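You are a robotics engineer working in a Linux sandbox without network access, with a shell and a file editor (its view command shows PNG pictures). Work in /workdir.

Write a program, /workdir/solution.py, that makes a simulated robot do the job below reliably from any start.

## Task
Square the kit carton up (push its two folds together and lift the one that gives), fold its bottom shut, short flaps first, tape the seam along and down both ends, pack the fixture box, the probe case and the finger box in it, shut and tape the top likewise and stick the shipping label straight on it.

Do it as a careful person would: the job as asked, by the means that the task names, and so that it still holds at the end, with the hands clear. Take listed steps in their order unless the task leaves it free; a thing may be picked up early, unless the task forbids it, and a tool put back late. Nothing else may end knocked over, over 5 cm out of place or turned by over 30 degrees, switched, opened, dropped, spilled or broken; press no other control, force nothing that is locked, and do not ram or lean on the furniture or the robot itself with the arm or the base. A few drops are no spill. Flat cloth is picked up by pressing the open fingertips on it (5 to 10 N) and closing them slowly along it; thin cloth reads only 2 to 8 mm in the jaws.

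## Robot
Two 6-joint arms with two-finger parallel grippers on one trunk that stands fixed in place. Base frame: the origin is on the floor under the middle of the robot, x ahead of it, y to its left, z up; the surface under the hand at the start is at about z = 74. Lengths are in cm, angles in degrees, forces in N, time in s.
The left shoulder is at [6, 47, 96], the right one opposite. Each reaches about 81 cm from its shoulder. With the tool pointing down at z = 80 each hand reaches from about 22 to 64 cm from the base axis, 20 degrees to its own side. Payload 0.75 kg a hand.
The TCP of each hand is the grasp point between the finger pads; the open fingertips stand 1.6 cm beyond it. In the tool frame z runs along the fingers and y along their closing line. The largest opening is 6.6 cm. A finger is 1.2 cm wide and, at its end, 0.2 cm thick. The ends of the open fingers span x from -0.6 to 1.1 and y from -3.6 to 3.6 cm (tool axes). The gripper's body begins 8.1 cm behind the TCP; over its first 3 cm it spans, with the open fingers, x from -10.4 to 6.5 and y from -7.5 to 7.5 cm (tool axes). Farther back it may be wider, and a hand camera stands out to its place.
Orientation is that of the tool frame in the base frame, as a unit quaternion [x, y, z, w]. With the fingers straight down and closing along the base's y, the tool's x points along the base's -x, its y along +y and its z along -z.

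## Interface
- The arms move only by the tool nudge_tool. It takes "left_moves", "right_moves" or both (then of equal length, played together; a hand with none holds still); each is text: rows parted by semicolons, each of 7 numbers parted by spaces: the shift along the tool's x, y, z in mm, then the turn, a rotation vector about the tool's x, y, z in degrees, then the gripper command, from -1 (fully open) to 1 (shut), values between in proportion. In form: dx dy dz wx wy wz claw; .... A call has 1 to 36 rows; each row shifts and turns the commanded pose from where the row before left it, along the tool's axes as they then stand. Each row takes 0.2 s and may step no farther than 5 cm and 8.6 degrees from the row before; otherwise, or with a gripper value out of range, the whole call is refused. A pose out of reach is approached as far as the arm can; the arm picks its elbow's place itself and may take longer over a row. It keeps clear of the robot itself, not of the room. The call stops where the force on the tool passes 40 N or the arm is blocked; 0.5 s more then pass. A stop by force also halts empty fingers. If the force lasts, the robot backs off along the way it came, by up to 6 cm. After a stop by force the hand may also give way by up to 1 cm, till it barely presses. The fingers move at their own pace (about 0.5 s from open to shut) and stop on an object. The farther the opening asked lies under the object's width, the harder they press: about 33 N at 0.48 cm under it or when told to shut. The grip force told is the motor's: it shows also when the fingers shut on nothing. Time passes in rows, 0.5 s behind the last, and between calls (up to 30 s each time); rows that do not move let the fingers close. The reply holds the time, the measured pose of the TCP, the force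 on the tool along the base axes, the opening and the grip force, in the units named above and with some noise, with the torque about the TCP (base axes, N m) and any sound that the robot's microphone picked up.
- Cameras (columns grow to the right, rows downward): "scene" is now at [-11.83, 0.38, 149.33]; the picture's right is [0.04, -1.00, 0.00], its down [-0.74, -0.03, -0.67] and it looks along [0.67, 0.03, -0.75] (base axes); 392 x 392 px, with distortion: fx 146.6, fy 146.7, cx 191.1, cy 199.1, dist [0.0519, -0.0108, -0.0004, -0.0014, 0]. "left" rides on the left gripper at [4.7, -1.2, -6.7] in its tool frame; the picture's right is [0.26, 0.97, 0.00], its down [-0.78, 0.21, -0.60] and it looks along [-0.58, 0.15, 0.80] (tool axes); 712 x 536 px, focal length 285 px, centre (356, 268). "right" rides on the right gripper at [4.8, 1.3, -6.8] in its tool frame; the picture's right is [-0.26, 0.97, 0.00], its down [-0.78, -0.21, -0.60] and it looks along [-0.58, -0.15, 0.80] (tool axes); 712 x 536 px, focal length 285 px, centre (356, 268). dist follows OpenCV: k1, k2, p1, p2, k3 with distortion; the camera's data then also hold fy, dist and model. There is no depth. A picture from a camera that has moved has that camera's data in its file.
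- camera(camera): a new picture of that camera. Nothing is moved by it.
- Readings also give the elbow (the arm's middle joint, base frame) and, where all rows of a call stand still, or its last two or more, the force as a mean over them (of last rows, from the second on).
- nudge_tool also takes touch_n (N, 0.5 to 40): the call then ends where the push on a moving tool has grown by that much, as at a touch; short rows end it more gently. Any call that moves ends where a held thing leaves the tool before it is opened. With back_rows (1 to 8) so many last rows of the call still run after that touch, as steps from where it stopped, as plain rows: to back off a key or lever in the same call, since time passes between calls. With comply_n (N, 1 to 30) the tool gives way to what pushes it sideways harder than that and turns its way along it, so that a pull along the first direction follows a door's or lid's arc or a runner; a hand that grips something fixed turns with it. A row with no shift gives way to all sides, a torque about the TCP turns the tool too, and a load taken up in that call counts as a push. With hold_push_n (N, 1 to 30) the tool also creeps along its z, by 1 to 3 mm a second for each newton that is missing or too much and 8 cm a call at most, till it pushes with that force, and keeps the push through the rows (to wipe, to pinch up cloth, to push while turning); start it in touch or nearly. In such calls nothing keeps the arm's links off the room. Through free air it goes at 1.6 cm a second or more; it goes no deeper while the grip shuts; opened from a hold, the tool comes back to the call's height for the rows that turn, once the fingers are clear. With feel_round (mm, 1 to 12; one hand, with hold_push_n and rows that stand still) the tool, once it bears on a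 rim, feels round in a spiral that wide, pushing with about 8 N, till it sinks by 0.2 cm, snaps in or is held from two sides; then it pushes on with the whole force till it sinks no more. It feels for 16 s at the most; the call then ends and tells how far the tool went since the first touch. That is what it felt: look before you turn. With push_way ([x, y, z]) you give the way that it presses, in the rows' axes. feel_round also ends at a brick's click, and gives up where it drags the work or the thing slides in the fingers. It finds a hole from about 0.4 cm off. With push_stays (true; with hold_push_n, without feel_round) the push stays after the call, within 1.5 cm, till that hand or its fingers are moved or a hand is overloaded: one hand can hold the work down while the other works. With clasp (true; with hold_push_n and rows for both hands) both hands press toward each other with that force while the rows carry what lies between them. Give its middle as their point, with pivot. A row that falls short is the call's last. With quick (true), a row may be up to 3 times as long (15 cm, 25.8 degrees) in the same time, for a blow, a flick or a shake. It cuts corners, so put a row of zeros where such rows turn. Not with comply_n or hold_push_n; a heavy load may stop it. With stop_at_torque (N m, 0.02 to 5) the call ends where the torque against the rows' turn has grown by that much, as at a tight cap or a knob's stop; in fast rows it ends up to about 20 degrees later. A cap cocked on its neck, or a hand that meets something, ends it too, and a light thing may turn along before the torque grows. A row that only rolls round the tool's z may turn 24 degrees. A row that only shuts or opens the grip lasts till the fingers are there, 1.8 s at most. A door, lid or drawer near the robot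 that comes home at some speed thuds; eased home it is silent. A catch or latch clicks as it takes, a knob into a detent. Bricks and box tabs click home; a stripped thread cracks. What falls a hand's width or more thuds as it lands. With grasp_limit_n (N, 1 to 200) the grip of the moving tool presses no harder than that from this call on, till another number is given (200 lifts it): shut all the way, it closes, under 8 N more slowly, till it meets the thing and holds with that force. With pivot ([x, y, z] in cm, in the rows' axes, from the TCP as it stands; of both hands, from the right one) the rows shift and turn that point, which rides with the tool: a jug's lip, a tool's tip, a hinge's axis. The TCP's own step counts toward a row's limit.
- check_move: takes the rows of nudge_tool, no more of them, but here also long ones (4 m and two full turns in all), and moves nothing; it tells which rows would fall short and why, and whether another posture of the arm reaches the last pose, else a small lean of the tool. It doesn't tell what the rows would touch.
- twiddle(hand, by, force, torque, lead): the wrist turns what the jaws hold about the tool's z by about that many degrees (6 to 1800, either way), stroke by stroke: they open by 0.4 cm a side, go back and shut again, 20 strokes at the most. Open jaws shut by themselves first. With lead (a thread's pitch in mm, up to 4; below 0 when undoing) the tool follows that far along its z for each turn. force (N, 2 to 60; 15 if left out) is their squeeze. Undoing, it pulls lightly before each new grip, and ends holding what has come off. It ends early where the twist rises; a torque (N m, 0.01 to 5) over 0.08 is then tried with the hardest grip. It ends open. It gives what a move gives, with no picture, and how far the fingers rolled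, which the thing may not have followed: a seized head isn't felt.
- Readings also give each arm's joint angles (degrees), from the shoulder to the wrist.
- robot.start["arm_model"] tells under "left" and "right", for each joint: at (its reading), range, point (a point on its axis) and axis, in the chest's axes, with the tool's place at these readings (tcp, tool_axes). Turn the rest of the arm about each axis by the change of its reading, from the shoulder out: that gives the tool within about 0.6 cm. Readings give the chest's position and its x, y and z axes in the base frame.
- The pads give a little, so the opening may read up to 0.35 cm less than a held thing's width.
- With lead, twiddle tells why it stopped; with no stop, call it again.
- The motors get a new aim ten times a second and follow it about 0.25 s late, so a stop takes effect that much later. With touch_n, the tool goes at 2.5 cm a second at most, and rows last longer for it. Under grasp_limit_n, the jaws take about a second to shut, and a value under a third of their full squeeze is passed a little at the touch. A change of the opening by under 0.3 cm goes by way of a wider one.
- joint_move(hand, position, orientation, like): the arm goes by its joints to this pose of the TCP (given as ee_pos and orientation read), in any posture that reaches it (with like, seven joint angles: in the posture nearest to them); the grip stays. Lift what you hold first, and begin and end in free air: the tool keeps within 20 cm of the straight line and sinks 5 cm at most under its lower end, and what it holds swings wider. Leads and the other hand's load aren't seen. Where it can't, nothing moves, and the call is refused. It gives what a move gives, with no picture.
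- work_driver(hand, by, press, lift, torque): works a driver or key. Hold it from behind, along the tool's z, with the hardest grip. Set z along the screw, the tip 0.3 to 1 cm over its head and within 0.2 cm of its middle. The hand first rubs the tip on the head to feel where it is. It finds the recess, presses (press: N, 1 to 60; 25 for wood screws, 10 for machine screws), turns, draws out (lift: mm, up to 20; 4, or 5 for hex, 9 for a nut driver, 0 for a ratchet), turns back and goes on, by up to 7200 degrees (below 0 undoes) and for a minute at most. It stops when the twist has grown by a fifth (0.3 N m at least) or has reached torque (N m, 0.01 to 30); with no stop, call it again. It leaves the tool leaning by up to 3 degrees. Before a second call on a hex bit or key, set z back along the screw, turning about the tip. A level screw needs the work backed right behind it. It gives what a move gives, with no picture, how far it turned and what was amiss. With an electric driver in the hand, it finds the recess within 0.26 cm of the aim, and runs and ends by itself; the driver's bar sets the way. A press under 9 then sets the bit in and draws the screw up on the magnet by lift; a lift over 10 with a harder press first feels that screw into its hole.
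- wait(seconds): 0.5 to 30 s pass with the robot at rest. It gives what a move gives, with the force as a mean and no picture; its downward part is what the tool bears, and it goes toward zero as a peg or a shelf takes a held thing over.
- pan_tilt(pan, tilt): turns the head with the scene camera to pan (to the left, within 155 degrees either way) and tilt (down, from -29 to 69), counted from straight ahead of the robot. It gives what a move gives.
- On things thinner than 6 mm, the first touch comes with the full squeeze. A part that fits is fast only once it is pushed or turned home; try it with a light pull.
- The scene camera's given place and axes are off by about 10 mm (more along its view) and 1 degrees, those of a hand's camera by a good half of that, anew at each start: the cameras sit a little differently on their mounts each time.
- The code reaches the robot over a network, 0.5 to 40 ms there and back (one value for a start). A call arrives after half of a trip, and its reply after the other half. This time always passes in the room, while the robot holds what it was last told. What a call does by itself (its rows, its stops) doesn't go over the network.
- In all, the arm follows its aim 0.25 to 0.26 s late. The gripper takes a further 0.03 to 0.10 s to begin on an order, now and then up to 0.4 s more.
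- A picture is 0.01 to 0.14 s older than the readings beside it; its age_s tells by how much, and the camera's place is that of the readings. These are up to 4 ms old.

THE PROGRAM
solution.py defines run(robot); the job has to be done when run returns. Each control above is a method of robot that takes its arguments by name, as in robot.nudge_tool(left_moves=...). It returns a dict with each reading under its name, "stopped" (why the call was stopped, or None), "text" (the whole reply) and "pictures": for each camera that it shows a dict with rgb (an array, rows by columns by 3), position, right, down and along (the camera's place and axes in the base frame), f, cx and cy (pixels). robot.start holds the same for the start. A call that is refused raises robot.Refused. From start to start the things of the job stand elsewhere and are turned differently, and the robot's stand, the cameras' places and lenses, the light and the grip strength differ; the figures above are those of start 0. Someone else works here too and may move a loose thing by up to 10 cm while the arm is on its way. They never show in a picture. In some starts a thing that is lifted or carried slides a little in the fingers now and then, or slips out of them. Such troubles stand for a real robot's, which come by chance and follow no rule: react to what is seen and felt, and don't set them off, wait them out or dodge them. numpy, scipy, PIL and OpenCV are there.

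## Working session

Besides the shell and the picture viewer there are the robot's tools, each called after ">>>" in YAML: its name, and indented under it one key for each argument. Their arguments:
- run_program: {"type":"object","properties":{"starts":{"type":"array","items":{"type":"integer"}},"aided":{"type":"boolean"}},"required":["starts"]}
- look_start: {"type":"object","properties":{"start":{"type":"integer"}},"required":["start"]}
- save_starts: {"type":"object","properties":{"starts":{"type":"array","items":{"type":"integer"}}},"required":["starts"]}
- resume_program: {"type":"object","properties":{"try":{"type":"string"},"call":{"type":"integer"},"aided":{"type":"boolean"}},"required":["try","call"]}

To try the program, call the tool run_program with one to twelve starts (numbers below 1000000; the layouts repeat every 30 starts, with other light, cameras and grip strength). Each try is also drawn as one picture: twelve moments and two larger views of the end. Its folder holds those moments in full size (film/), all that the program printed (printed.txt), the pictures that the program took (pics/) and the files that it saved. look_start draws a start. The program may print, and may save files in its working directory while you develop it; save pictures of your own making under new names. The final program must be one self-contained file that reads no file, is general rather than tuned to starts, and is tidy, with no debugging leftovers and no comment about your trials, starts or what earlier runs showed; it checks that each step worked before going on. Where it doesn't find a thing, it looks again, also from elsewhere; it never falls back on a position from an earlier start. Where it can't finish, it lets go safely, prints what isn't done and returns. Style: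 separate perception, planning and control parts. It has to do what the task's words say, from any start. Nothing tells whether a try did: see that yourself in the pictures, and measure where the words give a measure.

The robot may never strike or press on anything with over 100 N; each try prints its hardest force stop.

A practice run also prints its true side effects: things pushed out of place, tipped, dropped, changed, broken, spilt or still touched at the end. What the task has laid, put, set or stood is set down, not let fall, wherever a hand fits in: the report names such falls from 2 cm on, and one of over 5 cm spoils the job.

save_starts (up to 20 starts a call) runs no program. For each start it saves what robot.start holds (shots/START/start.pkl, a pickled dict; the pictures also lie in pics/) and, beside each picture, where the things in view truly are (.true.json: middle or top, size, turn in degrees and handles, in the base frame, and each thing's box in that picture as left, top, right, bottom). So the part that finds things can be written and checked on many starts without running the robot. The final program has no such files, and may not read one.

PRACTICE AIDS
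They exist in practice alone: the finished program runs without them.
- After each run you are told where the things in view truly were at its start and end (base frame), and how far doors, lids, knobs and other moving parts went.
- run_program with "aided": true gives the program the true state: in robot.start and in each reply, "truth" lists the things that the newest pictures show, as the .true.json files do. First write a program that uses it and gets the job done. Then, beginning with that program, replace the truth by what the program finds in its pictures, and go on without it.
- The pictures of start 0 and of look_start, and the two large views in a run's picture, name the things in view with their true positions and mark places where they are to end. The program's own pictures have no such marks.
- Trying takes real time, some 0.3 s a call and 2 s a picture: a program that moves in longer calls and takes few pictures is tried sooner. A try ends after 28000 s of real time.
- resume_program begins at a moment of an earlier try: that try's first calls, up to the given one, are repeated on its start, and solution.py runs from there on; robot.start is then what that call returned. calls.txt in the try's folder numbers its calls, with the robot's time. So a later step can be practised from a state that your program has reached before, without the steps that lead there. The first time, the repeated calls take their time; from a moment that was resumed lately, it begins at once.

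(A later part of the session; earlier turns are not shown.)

View /workdir/v/a.png

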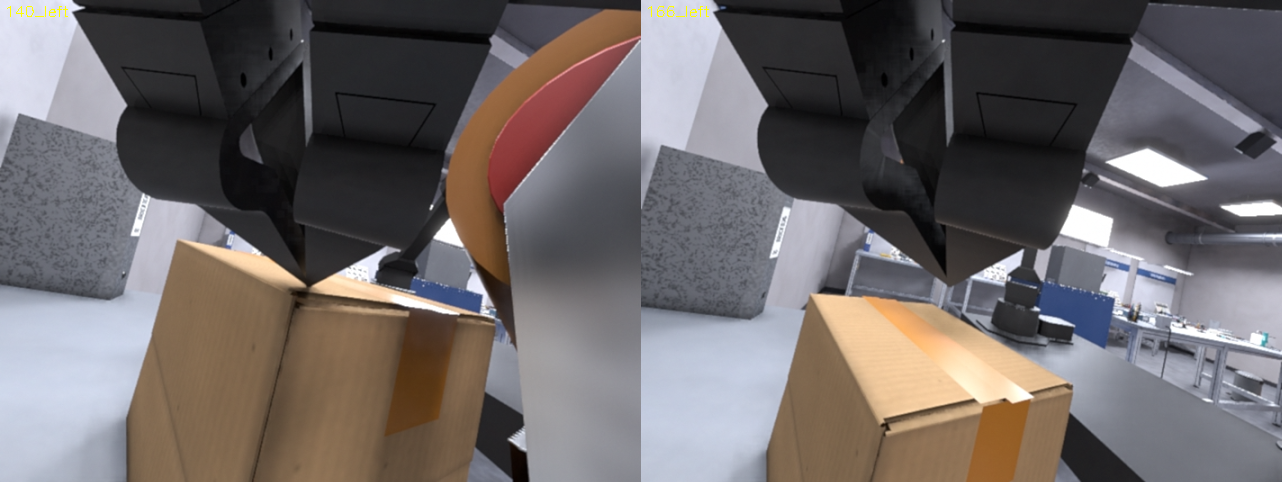

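```bash
cd /workdir && ls src runs | head -120 && wc -l src/*.py
```

```text
runs:
002_start1
003_start0
005_start0
005_start1
006_start0
007_start0
008_start0
008_start3
009_start0
010_start0
011_start0
012_start0
013_start0
014_start0
015_start0
016_start0
017_start0
018_start0
019_start0
020_start0
021_start0
022_start0
023_start0
024_start0
025_start0
026_start0
027_start0
028_start0
029_start0
030_start0
031_start0
032_start0
033_start0
034_start0
035_start0
036_start0
037_start0
038_start0
039_start0
040_start0
041_start0
042_start0
043_start0
044_start0
045_start0
046_start0
047_start0
048_start0
049_start0

src:
base0.py
base1.py
dev.py
e1.py
e10.py
e11.py
e12.py
e13.py
e14.py
e15.py
e16.py
e17.py
e18.py
e19.py
e2.py
e20.py
e21.py
e22.py
e23.py
e3.py
e4.py
e5.py
e6.py
e7.py
e8.py
e9.py
p1_geometry.py
p2_control.py
p3_camera.py
p5_steps.py
p6_tape.py
vis0.py
  110 src/base0.py
  132 src/base1.py
  120 src/dev.py
   25 src/e1.py
   19 src/e10.py
    9 src/e11.py
   20 src/e12.py
   22 src/e13.py
   46 src/e14.py
   25 src/e15.py
   25 src/e16.py
   21 src/e17.py
   26 src/e18.py
   19 src/e19.py
   11 src/e2.py
   12 src/e20.py
   23 src/e21.py
   18 src/e22.py
   27 src/e23.py
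   22 src/e3.py
   25 src/e4.py
   14 src/e5.py
   18 src/e6.py
   17 src/e7.py
   14 src/e8.py
   19 src/e9.py
   99 src/p1_geometry.py
  248 src/p2_control.py
   47 src/p3_camera.py
  140 src/p5_steps.py
   96 src/p6_tape.py
   43 src/vis0.py
 1512 total
```

```bash
cd /workdir && cat src/p1_geometry.py src/p2_control.py src/p3_camera.py
```

```text
import cv2
import numpy as np
from scipy.optimize import least_squares
from scipy.spatial.transform import Rotation

# ======================================================================================
# Geometry: poses are 4 x 4 matrices, lengths in cm, angles in degrees, forces in N
# ======================================================================================

X, Y, Z = np.eye(3)
HANDS = ("left", "right")


class Failure(Exception):
    """A step of the job could not be done."""


def unit(v):
    v = np.asarray(v, float)
    return v / np.linalg.norm(v)


def cos(angle):
    return np.cos(np.radians(angle))


def sin(angle):
    return np.sin(np.radians(angle))


def wrap(angle, period=360.0):
    return (angle + period / 2) % period - period / 2


def heading_of(v):
    return np.degrees(np.arctan2(v[1], v[0]))


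def rot(axis, angle):
    return cv2.Rodrigues(unit(axis) * np.radians(angle))[0]


def turn_of(R):
    """Rotation vector of a rotation matrix, in degrees."""
    return Rotation.from_matrix(R).as_rotvec(degrees=True)


def frame(p=(0, 0, 0), R=np.eye(3)):
    T = np.eye(4)
    T[:3, :3], T[:3, 3] = R, p
    return T


def twist(v):
    """Pose from a shift and a rotation vector."""
    return frame(v[:3], cv2.Rodrigues(np.radians(np.asarray(v[3:6], float)))[0])


def inv(T):
    return frame(-T[:3, :3].T @ T[:3, 3], T[:3, :3].T)


def apply(T, points):
    return np.asarray(points, float) @ T[:3, :3].T + T[:3, 3]


def shifted(T, by):
    return frame(by) @ T


def about(point, axis, angle):
    """The motion that turns things about a line."""
    R, point = rot(axis, angle), np.asarray(point, float)
    return frame(point - R @ point, R)


def between(A, B, s):
    turn = twist(np.r_[0, 0, 0, s * turn_of(A[:3, :3].T @ B[:3, :3])])
    return frame(A[:3, 3] + s * (B[:3, 3] - A[:3, 3]), A[:3, :3] @ turn[:3, :3])


def distance(A, B):
    """Shift and turn that part two poses."""
    return np.linalg.norm(A[:3, 3] - B[:3, 3]), np.linalg.norm(turn_of(A[:3, :3].T @ B[:3, :3]))


def pointing(heading, dip, roll=0.0):
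    """Tool axes: the fingers head that way and dip below the level; at roll 0 they close level."""
    return rot(Z, heading) @ rot(Y, dip - 90) @ np.diag([-1.0, 1.0, -1.0]) @ rot(Z, roll)


FINGERTIP = np.array([0.0, 0.0, 1.6])


def tip_at(point, R, part=FINGERTIP):
    """The tool pose with axes R that puts a part of the hand at the point."""
    return frame(np.asarray(point, float) - R @ np.asarray(part, float), R)


# ======================================================================================
# Control: the arms' model and the motion commands
# ======================================================================================

JOINTS = [0, 1, 3, 4, 5, 6]
STIFFNESS = np.array([86, 200, 160, 49, 49, 45])  # N m per radian
FRICTION = np.array([0.35, 0.6, 0.6, 0.23, 0.22, 0.4])  # degrees that a moving joint trails
SAG = np.array([0, 0.16, 0.15, 0.8, 0.5, 0])  # degrees per N m of the arm's own weight
OPEN_WIDTH = 6.6
REACH = 58.5  # from shoulder to wrist, with the elbow still bent


class Arm:
    """Kinematics, calibration and servo state of one arm. Its poses are true poses."""

    def __init__(self, name, start):
        model = start["arm_model"][name]
        chest = frame(start["chest position"], np.array(start["chest axes"]).T)
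        self.name = name
        self.side = 1 if name == "left" else -1
        self.rest = np.array(model["at"])[JOINTS]
        self.limits = np.array(model["range"])[JOINTS]
        self.points = apply(chest, np.array(model["point"])[JOINTS])
        self.axes = np.array([chest[:3, :3] @ unit(model["axis"][j]) for j in JOINTS])
        self.tool = chest @ frame(model["tcp"], Rotation.from_matrix(np.array(model["tool_axes"]).T).as_matrix())
        upright, joints, _ = self.chain(np.zeros(6))
        self.shoulder, self.upper_arm = joints[1], joints[2] - joints[1]
        self.forearm, self.hand_length = joints[4, 2] - joints[2, 2], upright[2, 3] - joints[4, 2]
        self.offset = np.zeros(6)  # true joint angles less their readings
        self.mount = np.eye(4)  # true place of the hand's camera, in the axes of its given place
        self.read(start)
        self.sent = self.reading  # the robot's commanded pose
        self.goal = self.pose
        self.goal_angles = self.angles
        self.push = np.zeros(3)  # force that the hand is to exert
        self.contact = FINGERTIP  # where it acts, in the tool frame
        self.load = np.zeros(4)  # weight of what is held, and where it acts in the tool frame
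        self.slack = np.zeros(6)  # way that each joint last moved
        self.trim = np.zeros(6)
        self.claw = -1.0

    def read(self, reply):
        def get(key):
            return np.array(reply[f"{self.name}_{key}"])
        self.reading = frame(get("ee_pos"), Rotation.from_quat(get("orientation")).as_matrix())
        self.motors = get("joint angles")[JOINTS]
        self.force, self.width = get("force"), float(get("gripper_width"))

    @property
    def angles(self):
        return self.motors + self.offset

    @property
    def pose(self):
        return self.correction(self.motors, self.offset) @ self.reading

    def correction(self, motors, offset):
        return self.forward(motors + offset) @ inv(self.forward(motors))

    def chain(self, q):
        """Tool pose, and a point and the direction of each joint's axis."""
        T, points, axes = np.eye(4), np.empty((6, 3)), np.empty((6, 3))
        for j in range(6):
            points[j], axes[j] = apply(T, self.points[j]), T[:3, :3] @ self.axes[j]
            T = T @ about(self.points[j], self.axes[j], q[j] - self.rest[j])
        return T @ self.tool, points, axes

    def forward(self, q):
        return self.chain(q)[0]

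    def postures(self, goal):
        """The two sets of joint angles, with the wrist bent either way, that bring the tool nearest to a pose."""
        wrist = goal[:3, 3] - self.hand_length * goal[:3, 2] - self.shoulder
        swing, span = heading_of(wrist), np.linalg.norm(wrist)
        upper, fore = np.linalg.norm(self.upper_arm), self.forearm
        elbow = np.degrees(np.arccos(np.clip((span ** 2 - upper ** 2 - fore ** 2) / (2 * upper * fore), -1, 1)))
        lean = np.degrees(np.arccos(wrist[2] / span)) - heading_of([upper + fore * cos(elbow), fore * sin(elbow)])
        crook = heading_of(self.upper_arm[[2, 0]])
        R = (rot(Z, swing) @ rot(Y, lean + elbow)).T @ goal[:3, :3]
        roll, bend = heading_of(R[:, 2]), np.degrees(np.arccos(np.clip(R[2, 2], -1, 1)))
        spin = heading_of((rot(Y, -bend) @ rot(Z, -roll) @ R)[:, 0])
        way = -self.side
        return [wrap(np.array([way * swing, lean - crook, elbow + crook, way * roll + flip, bend * sign, way * spin + flip]))
                for flip, sign in ((0, 1), (180, -1))]

    def inverse(self, goal, q):
        """The joint angles for a pose that lie nearest to q."""
        return min((q + wrap(other - q) for other in self.postures(goal)), key=lambda other: abs(other - q).sum())

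    def margin(self, q):
        """Degrees to the nearest joint limit, stretched elbow or straight wrist."""
        return min(*(q - self.limits[:, 0]), *(self.limits[:, 1] - q), q[2] - 15, abs(q[4]))

    def lead(self, q, push):
        """How far the motors' aim must lie off q to bear weight and friction and exert the push."""
        T, points, axes = self.chain(q)

        def torques(point, force, last=5):
            return (np.cross(point - points, force) * axes).sum(1) / 100 * (np.arange(6) <= last)
        weight = (torques((points[1] + points[2]) / 2, 7.8 * Z, 1) + torques((points[2] + points[4]) / 2, 6.9 * Z, 2)
                  + torques(apply(T, [-0.5, 0, -12]), 7.8 * Z))
        outer = torques(apply(T, self.contact), push) + torques(apply(T, self.load[1:]), self.load[0] * Z)
        return SAG * weight + np.degrees(outer / STIFFNESS) + FRICTION * self.slack + self.trim

    def row(self, goal, push):
        """Advances the goal and gives the row that commands it."""
        q = self.inverse(goal, self.goal_angles)
        self.slack = np.clip(self.slack + (q - self.goal_angles) / 0.15, -1, 1)
        self.goal, self.goal_angles, self.push = goal, q, push
        aim = self.forward(q - self.offset + self.lead(q, push))
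        shift, turn = distance(self.sent, aim)
        step = inv(self.sent) @ between(self.sent, aim, min(1, 4.9 / (shift + 1e-9), 8.5 / (turn + 1e-9)))
        numbers = np.r_[10 * step[:3, 3], turn_of(step[:3, :3])].round(3)
        self.sent = self.sent @ twist(np.r_[numbers[:3] / 10, numbers[3:]])
        return " ".join(f"{v:.3f}" for v in [*numbers, self.claw])

    def posture_for(self, path):
        """The joint angles at the start of a path from which it is followed most safely."""
        def merit(q):
            least = self.margin(q)
            start = q
            for A, B in zip(path, path[1:]):
                count = int(max(np.divide(distance(A, B), (3, 6)))) + 1
                for k in range(count):
                    q = self.inverse(between(A, B, (k + 1) / count), q)
                    least = min(least, self.margin(q))
            return min(least, 15) - 5 * (start[4] * self.goal_angles[4] < 0)
        return max(self.postures(path[0]), key=merit)

    def raised(self, pose, height):
        """The pose lifted to at least that height, and drawn in if it would be out of reach there."""
        pose = shifted(pose, max(0, height - pose[2, 3]) * Z)
        wrist = pose[:3, 3] - self.hand_length * pose[:3, 2] - self.shoulder
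        excess = np.linalg.norm(wrist[:2]) - np.sqrt(max(REACH ** 2 - wrist[2] ** 2, 0))
        return shifted(pose, -max(0, excess) * unit(wrist * [1, 1, 0]))

    def swing_to(self, end):
        """A path that runs straight in the joints' angles."""
        start = self.goal_angles
        count = int(abs(end - start).max() / 2) + 1
        path = [self.forward(start + (end - start) * k / count) for k in range(count + 1)]
        kept = path[:1]
        for pose, after in zip(path[1:], path[2:]):
            if max(np.divide(distance(kept[-1], after), (3, 6))) > 1:
                kept.append(pose)
        return kept[1:] + path[-1:]

    def restart(self):
        """Takes up the place where a stopped call left the hand."""
        self.sent, self.goal, self.goal_angles = self.reading, self.pose, self.angles
        self.push, self.slack, self.trim = np.zeros(3), np.zeros(6), np.zeros(6)


class Motion:
    """Moves the hands along paths of poses and keeps the readings up to date."""

    def __init__(self, robot):
        self.robot = robot
        self.arms = {name: Arm(name, robot.start) for name in HANDS}
        self.left, self.right = self.arms["left"], self.arms["right"]
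        self.reply = robot.start

    def call(self, control, **arguments):
        self.reply = getattr(self.robot, control)(**arguments)
        for arm in self.arms.values():
            arm.read(self.reply)
        return self.reply

    def jump(self, arm, q):
        """Moves an arm by its joints, which also makes the robot's commanded pose known. Needs free air."""
        arm.restart()
        motors = q - arm.offset + arm.lead(q, np.zeros(3))
        arm.sent, arm.goal, arm.goal_angles = arm.forward(motors), arm.forward(q), q
        self.call("joint_move", hand=arm.name, position=arm.sent[:3, 3].tolist(), like=np.insert(motors, 2, 0).tolist(),
                  orientation=Rotation.from_matrix(arm.sent[:3, :3]).as_quat().tolist())

    def travel(self, height, **paths):
        """Brings hands, up and over at that height, to the first poses of the paths that they are to follow next."""
        ends = {}
        for name, path in paths.items():
            arm = self.arms[name]
            path = [w[0] if isinstance(w, tuple) else w for w in (path if isinstance(path, list) else [path])]
            ends[name] = path[0], arm.posture_for([arm.raised(path[0], height)] + path)
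        self.move(**{name: self.arms[name].raised(self.arms[name].goal, height) for name in paths})
        for name, (_, q) in ends.items():
            if q[4] * self.arms[name].goal_angles[4] < 0:
                self.jump(self.arms[name], q)
        self.move(**{name: self.arms[name].swing_to(q) for name, (_, q) in ends.items()})
        self.move(**{name: first for name, (first, _) in ends.items()}, step=2)
        self.settle(*(self.arms[name] for name in paths))

    def move(self, left=None, right=None, step=3.0, turn=6.0, rest=0, **options):
        """Plays the hands' paths together; gives False if the robot stopped on the way.

        A path is a waypoint or a list of them; a waypoint is a pose, or a pose and the force to exert there.
        """
        paths = {}
        for arm, path in ((self.left, left), (self.right, right)):
            if path is not None:
                path = path if isinstance(path, list) else [path]
                paths[arm] = [(arm.goal, arm.push)] + [w if isinstance(w, tuple) else (w, np.zeros(3)) for w in path]
        ticks = []
        for i in range(1, max(map(len, paths.values()))):
            legs = {arm: (path[min(i, len(path)) - 1], path[min(i, len(path) - 1)]) for arm, path in paths.items()}
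            count = max(max(*np.divide(distance(A, B), (step, turn)), np.linalg.norm(np.subtract(f, g)) / 5)
                        for (A, f), (B, g) in legs.values())
            for s in np.linspace(0, 1, max(1, int(np.ceil(count - 1e-6))) + 1)[1:]:
                ticks.append({arm: (between(A, B, s), (1 - s) * np.asarray(f) + s * np.asarray(g))
                              for arm, ((A, f), (B, g)) in legs.items()})
        ticks += ticks[-1:] * rest
        for first in range(0, len(ticks), 36):
            rows = {f"{arm.name}_moves": "; ".join(arm.row(*tick[arm]) for tick in ticks[first:first + 36])
                    for arm in paths}
            reply = self.call("nudge_tool", **rows, **options)
            if reply["stopped"] or "out of reach" in reply["text"]:
                for arm in paths:
                    arm.restart()
                return False
        return True

    def go(self, arm, path, **options):
        return self.move(**{arm.name: path}, **options)

    def set_opening(self, arm, width):
        """The opening that the fingers take with the hand's next move."""
        arm.claw = float(np.clip(1 - 2 * width / OPEN_WIDTH, -1, 1))

    def grip(self, arm, width, **options):
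        self.set_opening(arm, width)
        self.go(arm, (arm.goal, arm.push), rest=3, **options)

    def settle(self, *arms, within=0.2):
        """Trims out what the servo model misses, so that free hands stand at their goals."""
        for _ in range(4):
            off = [arm for arm in arms if max(np.divide(distance(arm.pose, arm.goal), (1, 5))) > within]
            if not off:
                return
            for arm in off:
                error = arm.goal_angles - arm.inverse(arm.pose, arm.goal_angles)
                way = np.sign(error) * (abs(error) > 0.1)
                arm.trim += np.where(way * arm.slack < 0, 0.5, 1.0) * np.clip(error, -3, 3) * abs(way)
                arm.slack = np.where(way != 0, way, arm.slack)
            self.move(**{arm.name: arm.goal for arm in off}, rest=1)

    def picture(self, camera):
        return self.robot.camera(camera=camera)["pictures"][camera]


# ======================================================================================
# Perception: cameras and outlines
# ======================================================================================


class View:
    """A picture together with the camera that took it."""

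    def __init__(self, picture, arm=None):
        self.rgb = np.asarray(picture["rgb"])
        self.K = np.array([[picture["f"], 0, picture["cx"]], [0, picture.get("fy", picture["f"]), picture["cy"]],
                           [0, 0, 1]])
        self.lens = np.array(picture.get("dist", np.zeros(5)), float)
        axes = np.array([picture["right"], picture["down"], picture["along"]]).T
        self.given = frame(picture["position"], Rotation.from_matrix(axes).as_matrix())
        self.arm, self.motors = arm, None if arm is None else arm.motors
        self.pose = self.given if arm is None else self.pose_with(arm.offset, arm.mount)

    def pose_with(self, offset, mount):
        return self.arm.correction(self.motors, offset) @ self.given @ mount

    def rays(self, pixels):
        """Unit directions, in the camera's axes."""
        flat = cv2.undistortPoints(np.asarray(pixels, float).reshape(-1, 1, 2), self.K, self.lens)[:, 0]
        rays = np.c_[flat, np.ones(len(flat))]
        return rays / np.linalg.norm(rays, axis=1, keepdims=True)

    def project(self, points):
        """Pixels of points; those behind or far beside the camera land outside the picture."""
        local = apply(inv(self.pose), np.reshape(points, (-1, 3)))
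        ahead = local[:, 2] > 0.4 * np.linalg.norm(local[:, :2], axis=1)
        local[~ahead] = Z
        pixels = cv2.projectPoints(local, np.zeros(3), np.zeros(3), self.K, self.lens)[0][:, 0]
        return np.where(ahead[:, None], pixels, -1000.0)

    def on_level(self, pixels, height):
        """Where the pixels' rays meet a level plane."""
        ways = self.rays(pixels) @ self.pose[:3, :3].T
        return self.pose[:3, 3] + ways * ((height - self.pose[2, 3]) / np.minimum(ways[:, 2], -1e-3))[:, None]

    def unrolled(self, plane, half_x, half_y, per_cm):
        """The picture as it lies on the xy plane of a pose; columns run along x and rows along y."""
        xs, ys = np.meshgrid(*[np.arange(-round(h * per_cm), round(h * per_cm) + 1) / per_cm for h in (half_x, half_y)])
        pixels = self.project(apply(plane, np.stack([xs, ys, 0 * xs], -1))).reshape(*xs.shape, 2)
        return cv2.remap(self.rgb, pixels.astype(np.float32), None, cv2.INTER_LINEAR)
```

```bash
cd /workdir && cat src/p5_steps.py src/p6_tape.py
```

```text
# ======================================================================================
# Planning: the steps of the job. A carton's place is a frame on the table under its middle, y along the seam.
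# ======================================================================================

TABLE = 74.0
HALF_LENGTH, HALF_WIDTH, CARD, FLAP = 12.0, 8.5, 0.35, 8.5
LONG_HINGE, SHORT_HINGE = 5.07, 4.7  # from the walls' middle
MIDDLE = frame([45, -6, TABLE])
TAPING_PLACE = frame([41, -9, TABLE], rot(Z, 17))
HEEL, TOE = np.array([0.6, 0, 1.6]), np.array([-0.6, 0, 1.6])  # the fingertips' edges on and off the camera's side


def square_up(m, flat):
    """Squeezes the folds of the flat carton together, so that the right one rises, and carries it to the middle."""
    def hands(angle, force, place, dip=74, lift=0):
        low = np.array([0, HALF_LENGTH, CARD])
        high = low + rot(X, -lift) @ [0, -2 * HALF_LENGTH - 2 * HALF_WIDTH * cos(angle), 2 * HALF_WIDTH * sin(angle)]
        squeeze = force * place[:3, :3] @ unit(high - low)
        fold = low + [0, 1.2 * sin(dip) + angle / 90 * CARD, np.interp(angle, [20, 40], [-CARD, -0.1])]
        left = place @ tip_at(fold, pointing(-90, dip), HEEL)
        right = place @ tip_at(high + 0.3 * Z, pointing(90, np.interp(angle, [20, 90], [78, 92])), [-0.75, 0, 1.1])
        return (left, squeeze * [1, 1, 0] - np.interp(angle, [0, 20, 40], [4, 3, 0]) * Z), (right, -squeeze)
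    along = flat[:3, 1]
    (left, _), (right, _) = hands(2, 0, flat)
    for arm in m.arms.values():
        m.set_opening(arm, OPEN_WIDTH)
    m.travel(TABLE + 20, left=shifted(left, 0.8 * along + 2 * Z), right=shifted(right, 2 * Z - along))
    m.move((shifted(left, 0.6 * along), -3 * Z), shifted(right, -0.6 * along), step=0.5)
    m.move(*hands(2, 10, flat), step=0.3)
    for angle, force in ((2, 22), (6, 22), (12, 20), (20, 16), (30, 12), (45, 7)):
        m.move(*hands(angle, force, flat), step=0.3 if angle < 25 else 0.8, turn=3)
    stages = [hands(45, 4, flat, 74, 2), hands(50, 4, MIDDLE, 40, 2)] + [hands(a, 3, MIDDLE, 38, 1) for a in (65, 80, 90)]
    m.move(*map(list, zip(*stages)), step=0.8, turn=3)


def lock_square(m):
    """Holds the squared carton down and starts a short flap, whose edges then keep the walls from springing back."""
    left, right = m.left, m.right
    roof = 2 * (HALF_WIDTH + CARD)
    m.go(right, [(about(apply(right.goal, [-0.75, 0, 1.1]), X, -20) @ right.goal, right.push)], step=0.5, turn=3)
    m.go(right, (right.goal, Y - 10 * Z), rest=1)
    press = MIDDLE @ tip_at([0, 7.5, roof - 0.2], pointing(-90, 50), HEEL)
    m.go(left, [shifted(left.goal, [0, 2, 3]), shifted(left.goal, [0, 4, 20]), shifted(press, 2 * Z)], step=2)
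    m.go(left, (press, -14 * Z), step=0.5, rest=1)
    m.go(right, shifted(right.goal, [0, -2, 4]), step=1)

    def finger(angle, gap=0.0):
        turn = rot(Z, -angle)
        point = [-SHORT_HINGE, -HALF_LENGTH, HALF_WIDTH] + turn @ [-5.5, -0.6 - gap, 0]
        return MIDDLE @ tip_at(point, pointing(70, 25)), turn @ (3 * Y * (gap == 0))
    fold = [finger(0, 2)] + [finger(angle) for angle in range(0, 81, 10)]
    m.set_opening(right, 0)
    m.travel(TABLE + 22, right=[finger(0, 4)] + fold)
    m.go(right, fold, step=0.8)
    m.go(right, [finger(40, 1), finger(10, 5)], step=1.5)
    m.go(left, shifted(left.goal, 3 * Z), step=1)


def quarter_turn(m, place, below, beyond, target):
    """Clasps the carton by its ends and tips it away from the robot. It reaches so far below and beyond its middle."""
    def hands(share, gap=0.0, lift=0.0):
        angle = 90 * share
        middle = shifted(between(place, target, share), (below * cos(angle) + beyond * sin(angle) + lift) * Z)
        body = middle @ frame(R=rot(Y, angle))
        return [(body @ tip_at([-1.2, side * (HALF_LENGTH + CARD + gap), 1.2], rot(Y, -45) @ pointing(-90 * side, 33), TOE),
                 -side * middle[:3, 1] * (8 if gap == 0 else 0)) for side in (1, -1)]
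    stages = [hands(0, 3), hands(0, 0.5), hands(0), hands(0)] + [hands(k / 10, lift=1.5) for k in range(11)]
    stages += [hands(1, lift=0.1), hands(1, 0.3), hands(1, 3)]
    left, right = map(list, zip(*stages))
    for arm in m.arms.values():
        m.set_opening(arm, OPEN_WIDTH)
    m.travel(TABLE + below + 12, left=left, right=right)
    m.move(left[1:4], right[1:4], step=0.6)
    m.move(left[4:-3], right[4:-3], step=1.5, turn=4)
    m.move(left[-3:], right[-3:], step=0.5)


def play(m, *stages, **options):
    """Moves both hands through stages, each a pair of waypoints."""
    return m.move(*map(list, zip(*stages)), **options)


def fold_short_flaps(m, place, hinge, skew):
    """Bends both short flaps right in, so that they spring back no farther than level, and carries the carton on.

    The walls wedge the bent flaps; a squeeze toward the two sharp corners (skew) frees them.
    """
    def outside(lean, depth, gap=0.0, force=0.0, down=0.0, skew=0.0, at=place):
        return [(at @ tip_at([side * skew, side * (HALF_LENGTH + CARD + gap), hinge - depth],
                             rot(X, -side * lean) @ pointing(0, 90), [0, side * OPEN_WIDTH / 2, 1.6]),
                 at[:3, :3] @ [-side * force * skew / HALF_LENGTH, -side * force, -down]) for side in (1, -1)]

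    def inside(lean, force):
        return [(place @ tip_at([0, side * (HALF_LENGTH - CARD), hinge],
                                rot(X, -side * lean) @ pointing(0, 90), [0, -side * OPEN_WIDTH / 2, -3.4]),
                 side * force * place[:3, 1]) for side in (1, -1)]
    bend = [outside(45, 1.5, 6.5), outside(45, 1.5, 2, 6), outside(45, 1.5, 0, 10), outside(30, 1.8, 0, 5, 3),
            outside(30, 5.8, 0.3, 0, 5), inside(22, 7), inside(14, 10)]
    for arm in m.arms.values():
        m.set_opening(arm, OPEN_WIDTH)
    left, right = map(list, zip(*bend))
    m.travel(TABLE + hinge + 3, left=left, right=right)
    play(m, *bend[1:], step=0.8, turn=3)
    show(m, 'bent')
    play(m, inside(22, 0), outside(30, 5.8, 1.2), outside(30, 1, 1.2), outside(35, 1.3, 1.2, skew=skew), step=1.5)
    play(m, *[outside(35, 1.3, 0, force, 1, skew) for force in (3, 6, 10)], step=0.4, rest=2)
    show(m, 'freed')
    play(m, outside(30, 1.5, 0, 5, skew=skew), outside(30, 1.3, 0, 5, skew=skew, at=TAPING_PLACE), step=0.8, turn=3)
    play(m, outside(30, 1.5, 0.5, skew=skew, at=TAPING_PLACE), outside(35, 1.5, 2, skew=skew, at=TAPING_PLACE),
         outside(35, -3, 6, at=TAPING_PLACE), step=1, turn=3)


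def fold_long_flaps(m, place, hinge):
    """The right hand folds the near long flap; the left backs the carton, folds the far one and then holds both."""
    def on_flap(side, angle, radius, y, gap, moment):
        turn = rot(Y, -side * angle)
        force = (gap == 0) * np.interp(angle, [0, 12, 90], [0.2, 0.8, 1]) * moment / radius
        return [side * HALF_WIDTH, y, hinge] + turn @ [side * (CARD + gap), 0, radius], place[:3, :3] @ turn @ X * -side * force

    def near(angle, gap=0.0, moment=45):
        point, force = on_flap(-1, angle, 6.3, -0.5, gap, moment)
        return place @ tip_at(point, pointing(0, 50), TOE if angle < 50 else HEEL), force

    def far(angle, gap=0.0, moment=50, radius=5.4, y=9, dip=50):
        point, force = on_flap(1, angle, radius, y, gap, moment)
        return place @ tip_at(point, pointing(-90, dip), HEEL + [0, OPEN_WIDTH / 2, 0]), force

    def backing(angle, gap=0.0):
        return far(angle, gap, 45, 6.3, 1.5, 46)
    m.travel(TABLE + hinge + 15, left=[backing(0, 2), backing(14), far(0, 1), far(45), far(90)],
             right=[near(0, 2), near(45), near(90)])
    play(m, *[(backing(b), near(a)) for a, b in ((0, 0), (12, 8), (25, 14), (35, 14), (45, 12), (55, 8), (70, 3))],
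         (backing(0, 1), near(80)), (backing(0, 2), near(90)), step=0.7)
    show(m, 'near')
    m.move(far(0, 1), near(90, moment=80), step=1.5)
    m.go(m.left, [far(angle) for angle in range(0, 91, 10)] + [far(90, moment=85)], step=0.7, rest=1)
    show(m, 'far')
    m.go(m.right, [shifted(m.right.goal, 3 * Z), shifted(m.right.goal, place[:3, :3] @ [-2, -6, 8])], step=1.5)




# The gun's frame: x to the nose, z along the roll's axle. It is held across the handle, next to the roll.
GUN_GRIP = frame([-4.6, -1.65, 0], pointing(0, 90))
GUN_WEIGHT, GUN_MASS_CENTRE = 3.3, np.array([2.0, 0, 0])
ROLLER, ROLLER_RADIUS, BLADE = np.array([13.9, -5.1, 0]), 1.2, np.array([12.55, -2.7, 0])
ROLL_RIM, PLATE_EDGE = np.array([3.3, 6.2, -2.4]), np.array([3.3, 2.1, -2.9])
TAB, TAPE_PULL = 5.0, 1.0


def tipping_path(arm, gun, grip):
    """Hand poses that roll the lying gun up on its rim; lifted flat, it would swivel in the jaws."""
    spot = apply(gun, ROLL_RIM)
    turn = wrap(heading_of(spot - arm.shoulder) + 48 - heading_of(gun[:3, 0]))
    path = []
    for share in np.linspace(0, 1, 9):
        pose = tip_at(spot, rot(Z, share * turn) @ gun[:3, :3] @ rot(X, -65 * share), ROLL_RIM)
        path.append(shifted(pose, (TABLE - apply(pose, [ROLL_RIM, PLATE_EDGE])[:, 2].min()) * Z) @ grip)
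    return path


def gun_axes(tilt):
    """The gun nose down over the seam; at a tilt under 90 its handle leans ahead."""
    return rot(X, tilt - 90) @ np.array([-Z, -Y, -X]).T


def gun_hand(place, grip, y, z, tilt):
    """The hand's pose with the roller's axle at y, z."""
    return place @ tip_at([0, y, z], gun_axes(tilt), ROLLER) @ grip


def take_gun(m, gun, place, top):
    """Picks the gun up and holds it nose down before the carton's right end."""
    arm = m.right
    path = tipping_path(arm, gun, GUN_GRIP)
    m.set_opening(arm, 4.5)
    m.travel(TABLE + 28, right=[shifted(path[0], 6 * Z), path[0]])
    m.go(arm, path[0], step=1)
    m.settle(arm)
    m.grip(arm, 0)
    arm.load, arm.contact = np.r_[GUN_WEIGHT, apply(inv(GUN_GRIP), GUN_MASS_CENTRE)], apply(inv(GUN_GRIP), ROLLER)
    m.go(arm, path[1:], step=1.5, turn=4)
    m.go(arm, arm.raised(arm.goal, TABLE + 26), step=2, turn=3)
    ready = min(arm.postures(gun_hand(place, GUN_GRIP, -19, top + 2, 85)), key=lambda q: q[3])
    m.go(arm, arm.swing_to(ready), step=2, turn=5)
    m.settle(arm)


def return_gun(m, gun, grip):
    arm = m.right
    path = tipping_path(arm, gun, grip)
    m.go(arm, arm.swing_to(arm.inverse(arm.raised(path[-1], TABLE + 26), arm.goal_angles)), step=2, turn=5)
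    m.go(arm, shifted(path[-1], 1.5 * Z), step=2)
    m.go(arm, path[::-1], step=0.8, turn=4)
    arm.load, arm.contact = np.zeros(4), FINGERTIP
    m.grip(arm, 4.5)
    m.go(arm, shifted(arm.goal, 8 * Z), step=1.5)


def lay_tape(m, place, grip, top):
    """Rolls the tape up the right end, along the seam and down the left end, and tips the blade in to cut it."""
    def at(y, z, slope, tilt, press, pull=TAPE_PULL, gap=0.0):
        normal, ahead = np.array([0, sin(slope), cos(slope)]), np.array([0, cos(slope), -sin(slope)])
        _, y, z = [0, y, z] + (ROLLER_RADIUS + gap) * normal
        return gun_hand(place, grip, y, z, tilt), place[:3, :3] @ (pull * ahead - press * normal)
    left, right = m.left, m.right
    end, first, last = HALF_LENGTH + CARD, top - TAB - 0.5, top - TAB - 2.7
    m.go(right, at(-end, first, -90, 85, 0, 0, 2), step=1.5)
    m.settle(right)
    m.go(right, at(-end, first, -90, 85, 5, 0), step=0.5, rest=2)
    show(m, 'wall', ['right'])
    m.go(right, [at(-end, top - 2, -90, 85, 4), at(-end, top - 1.2, -90, 86, 1), at(-end, top, -90, 88, 0, gap=0.6),
                 at(-end, top + ROLLER_RADIUS + 0.6, -90, 92, 0, gap=0.2)], step=0.5, turn=3)
    show(m, 'above', ['right'])
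    m.go(right, at(-end + 0.8, top, 0, 95, 0, gap=0.6), step=0.5, turn=3)
    show(m, 'over', ['right'])
    m.go(right, [at(-end + 1, top, 0, 95, 6), at(1, top, 0, 97, 7)], step=0.5, turn=3)
    show(m, 'half')
    hold = place @ tip_at([6.8, 10.5, top], pointing(-137, 32), HEEL)
    m.go(left, shifted(left.goal, 2.5 * Z), step=1)
    m.set_opening(left, 0)
    m.go(left, shifted(hold, 2.5 * Z), step=1.5)
    m.go(left, (hold, -14 * Z), step=0.6, rest=1)
    m.go(right, [at(end - 3, top, 0, 88, 7), at(end - 1.5, top, 0, 84, 5), at(end, top, 0, 80, 1), at(end + 2, top, 0, 70, 0)],
         step=0.5, turn=3)
    show(m, 'beyond', ['right'])
    m.go(right, [at(end, top - 1.2, 90, 42, 0, gap=0.8), at(end, top - 1.5, 90, 40, 5), at(end, last, 90, 40, 5)], step=0.5, turn=3)
    show(m, 'down')
    for tilt in (52, 60, 68):
        gap = max(0, (gun_axes(tilt) @ (ROLLER - BLADE))[1] - ROLLER_RADIUS)
        m.go(right, at(end, last, 90, tilt, 5, gap=gap), step=0.5, turn=3, rest=1)
        if "snap" in m.reply["text"]:
            break
    m.go(right, [at(end, last, 90, tilt, 0, 0, 2.5), at(end, top + 4, 90, 75, 0, 0, 3)], step=1)
    m.go(right, gun_hand(place, grip, -19, top + 4, 85), step=2)
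    m.go(left, shifted(left.goal, 4 * Z), step=1)
```

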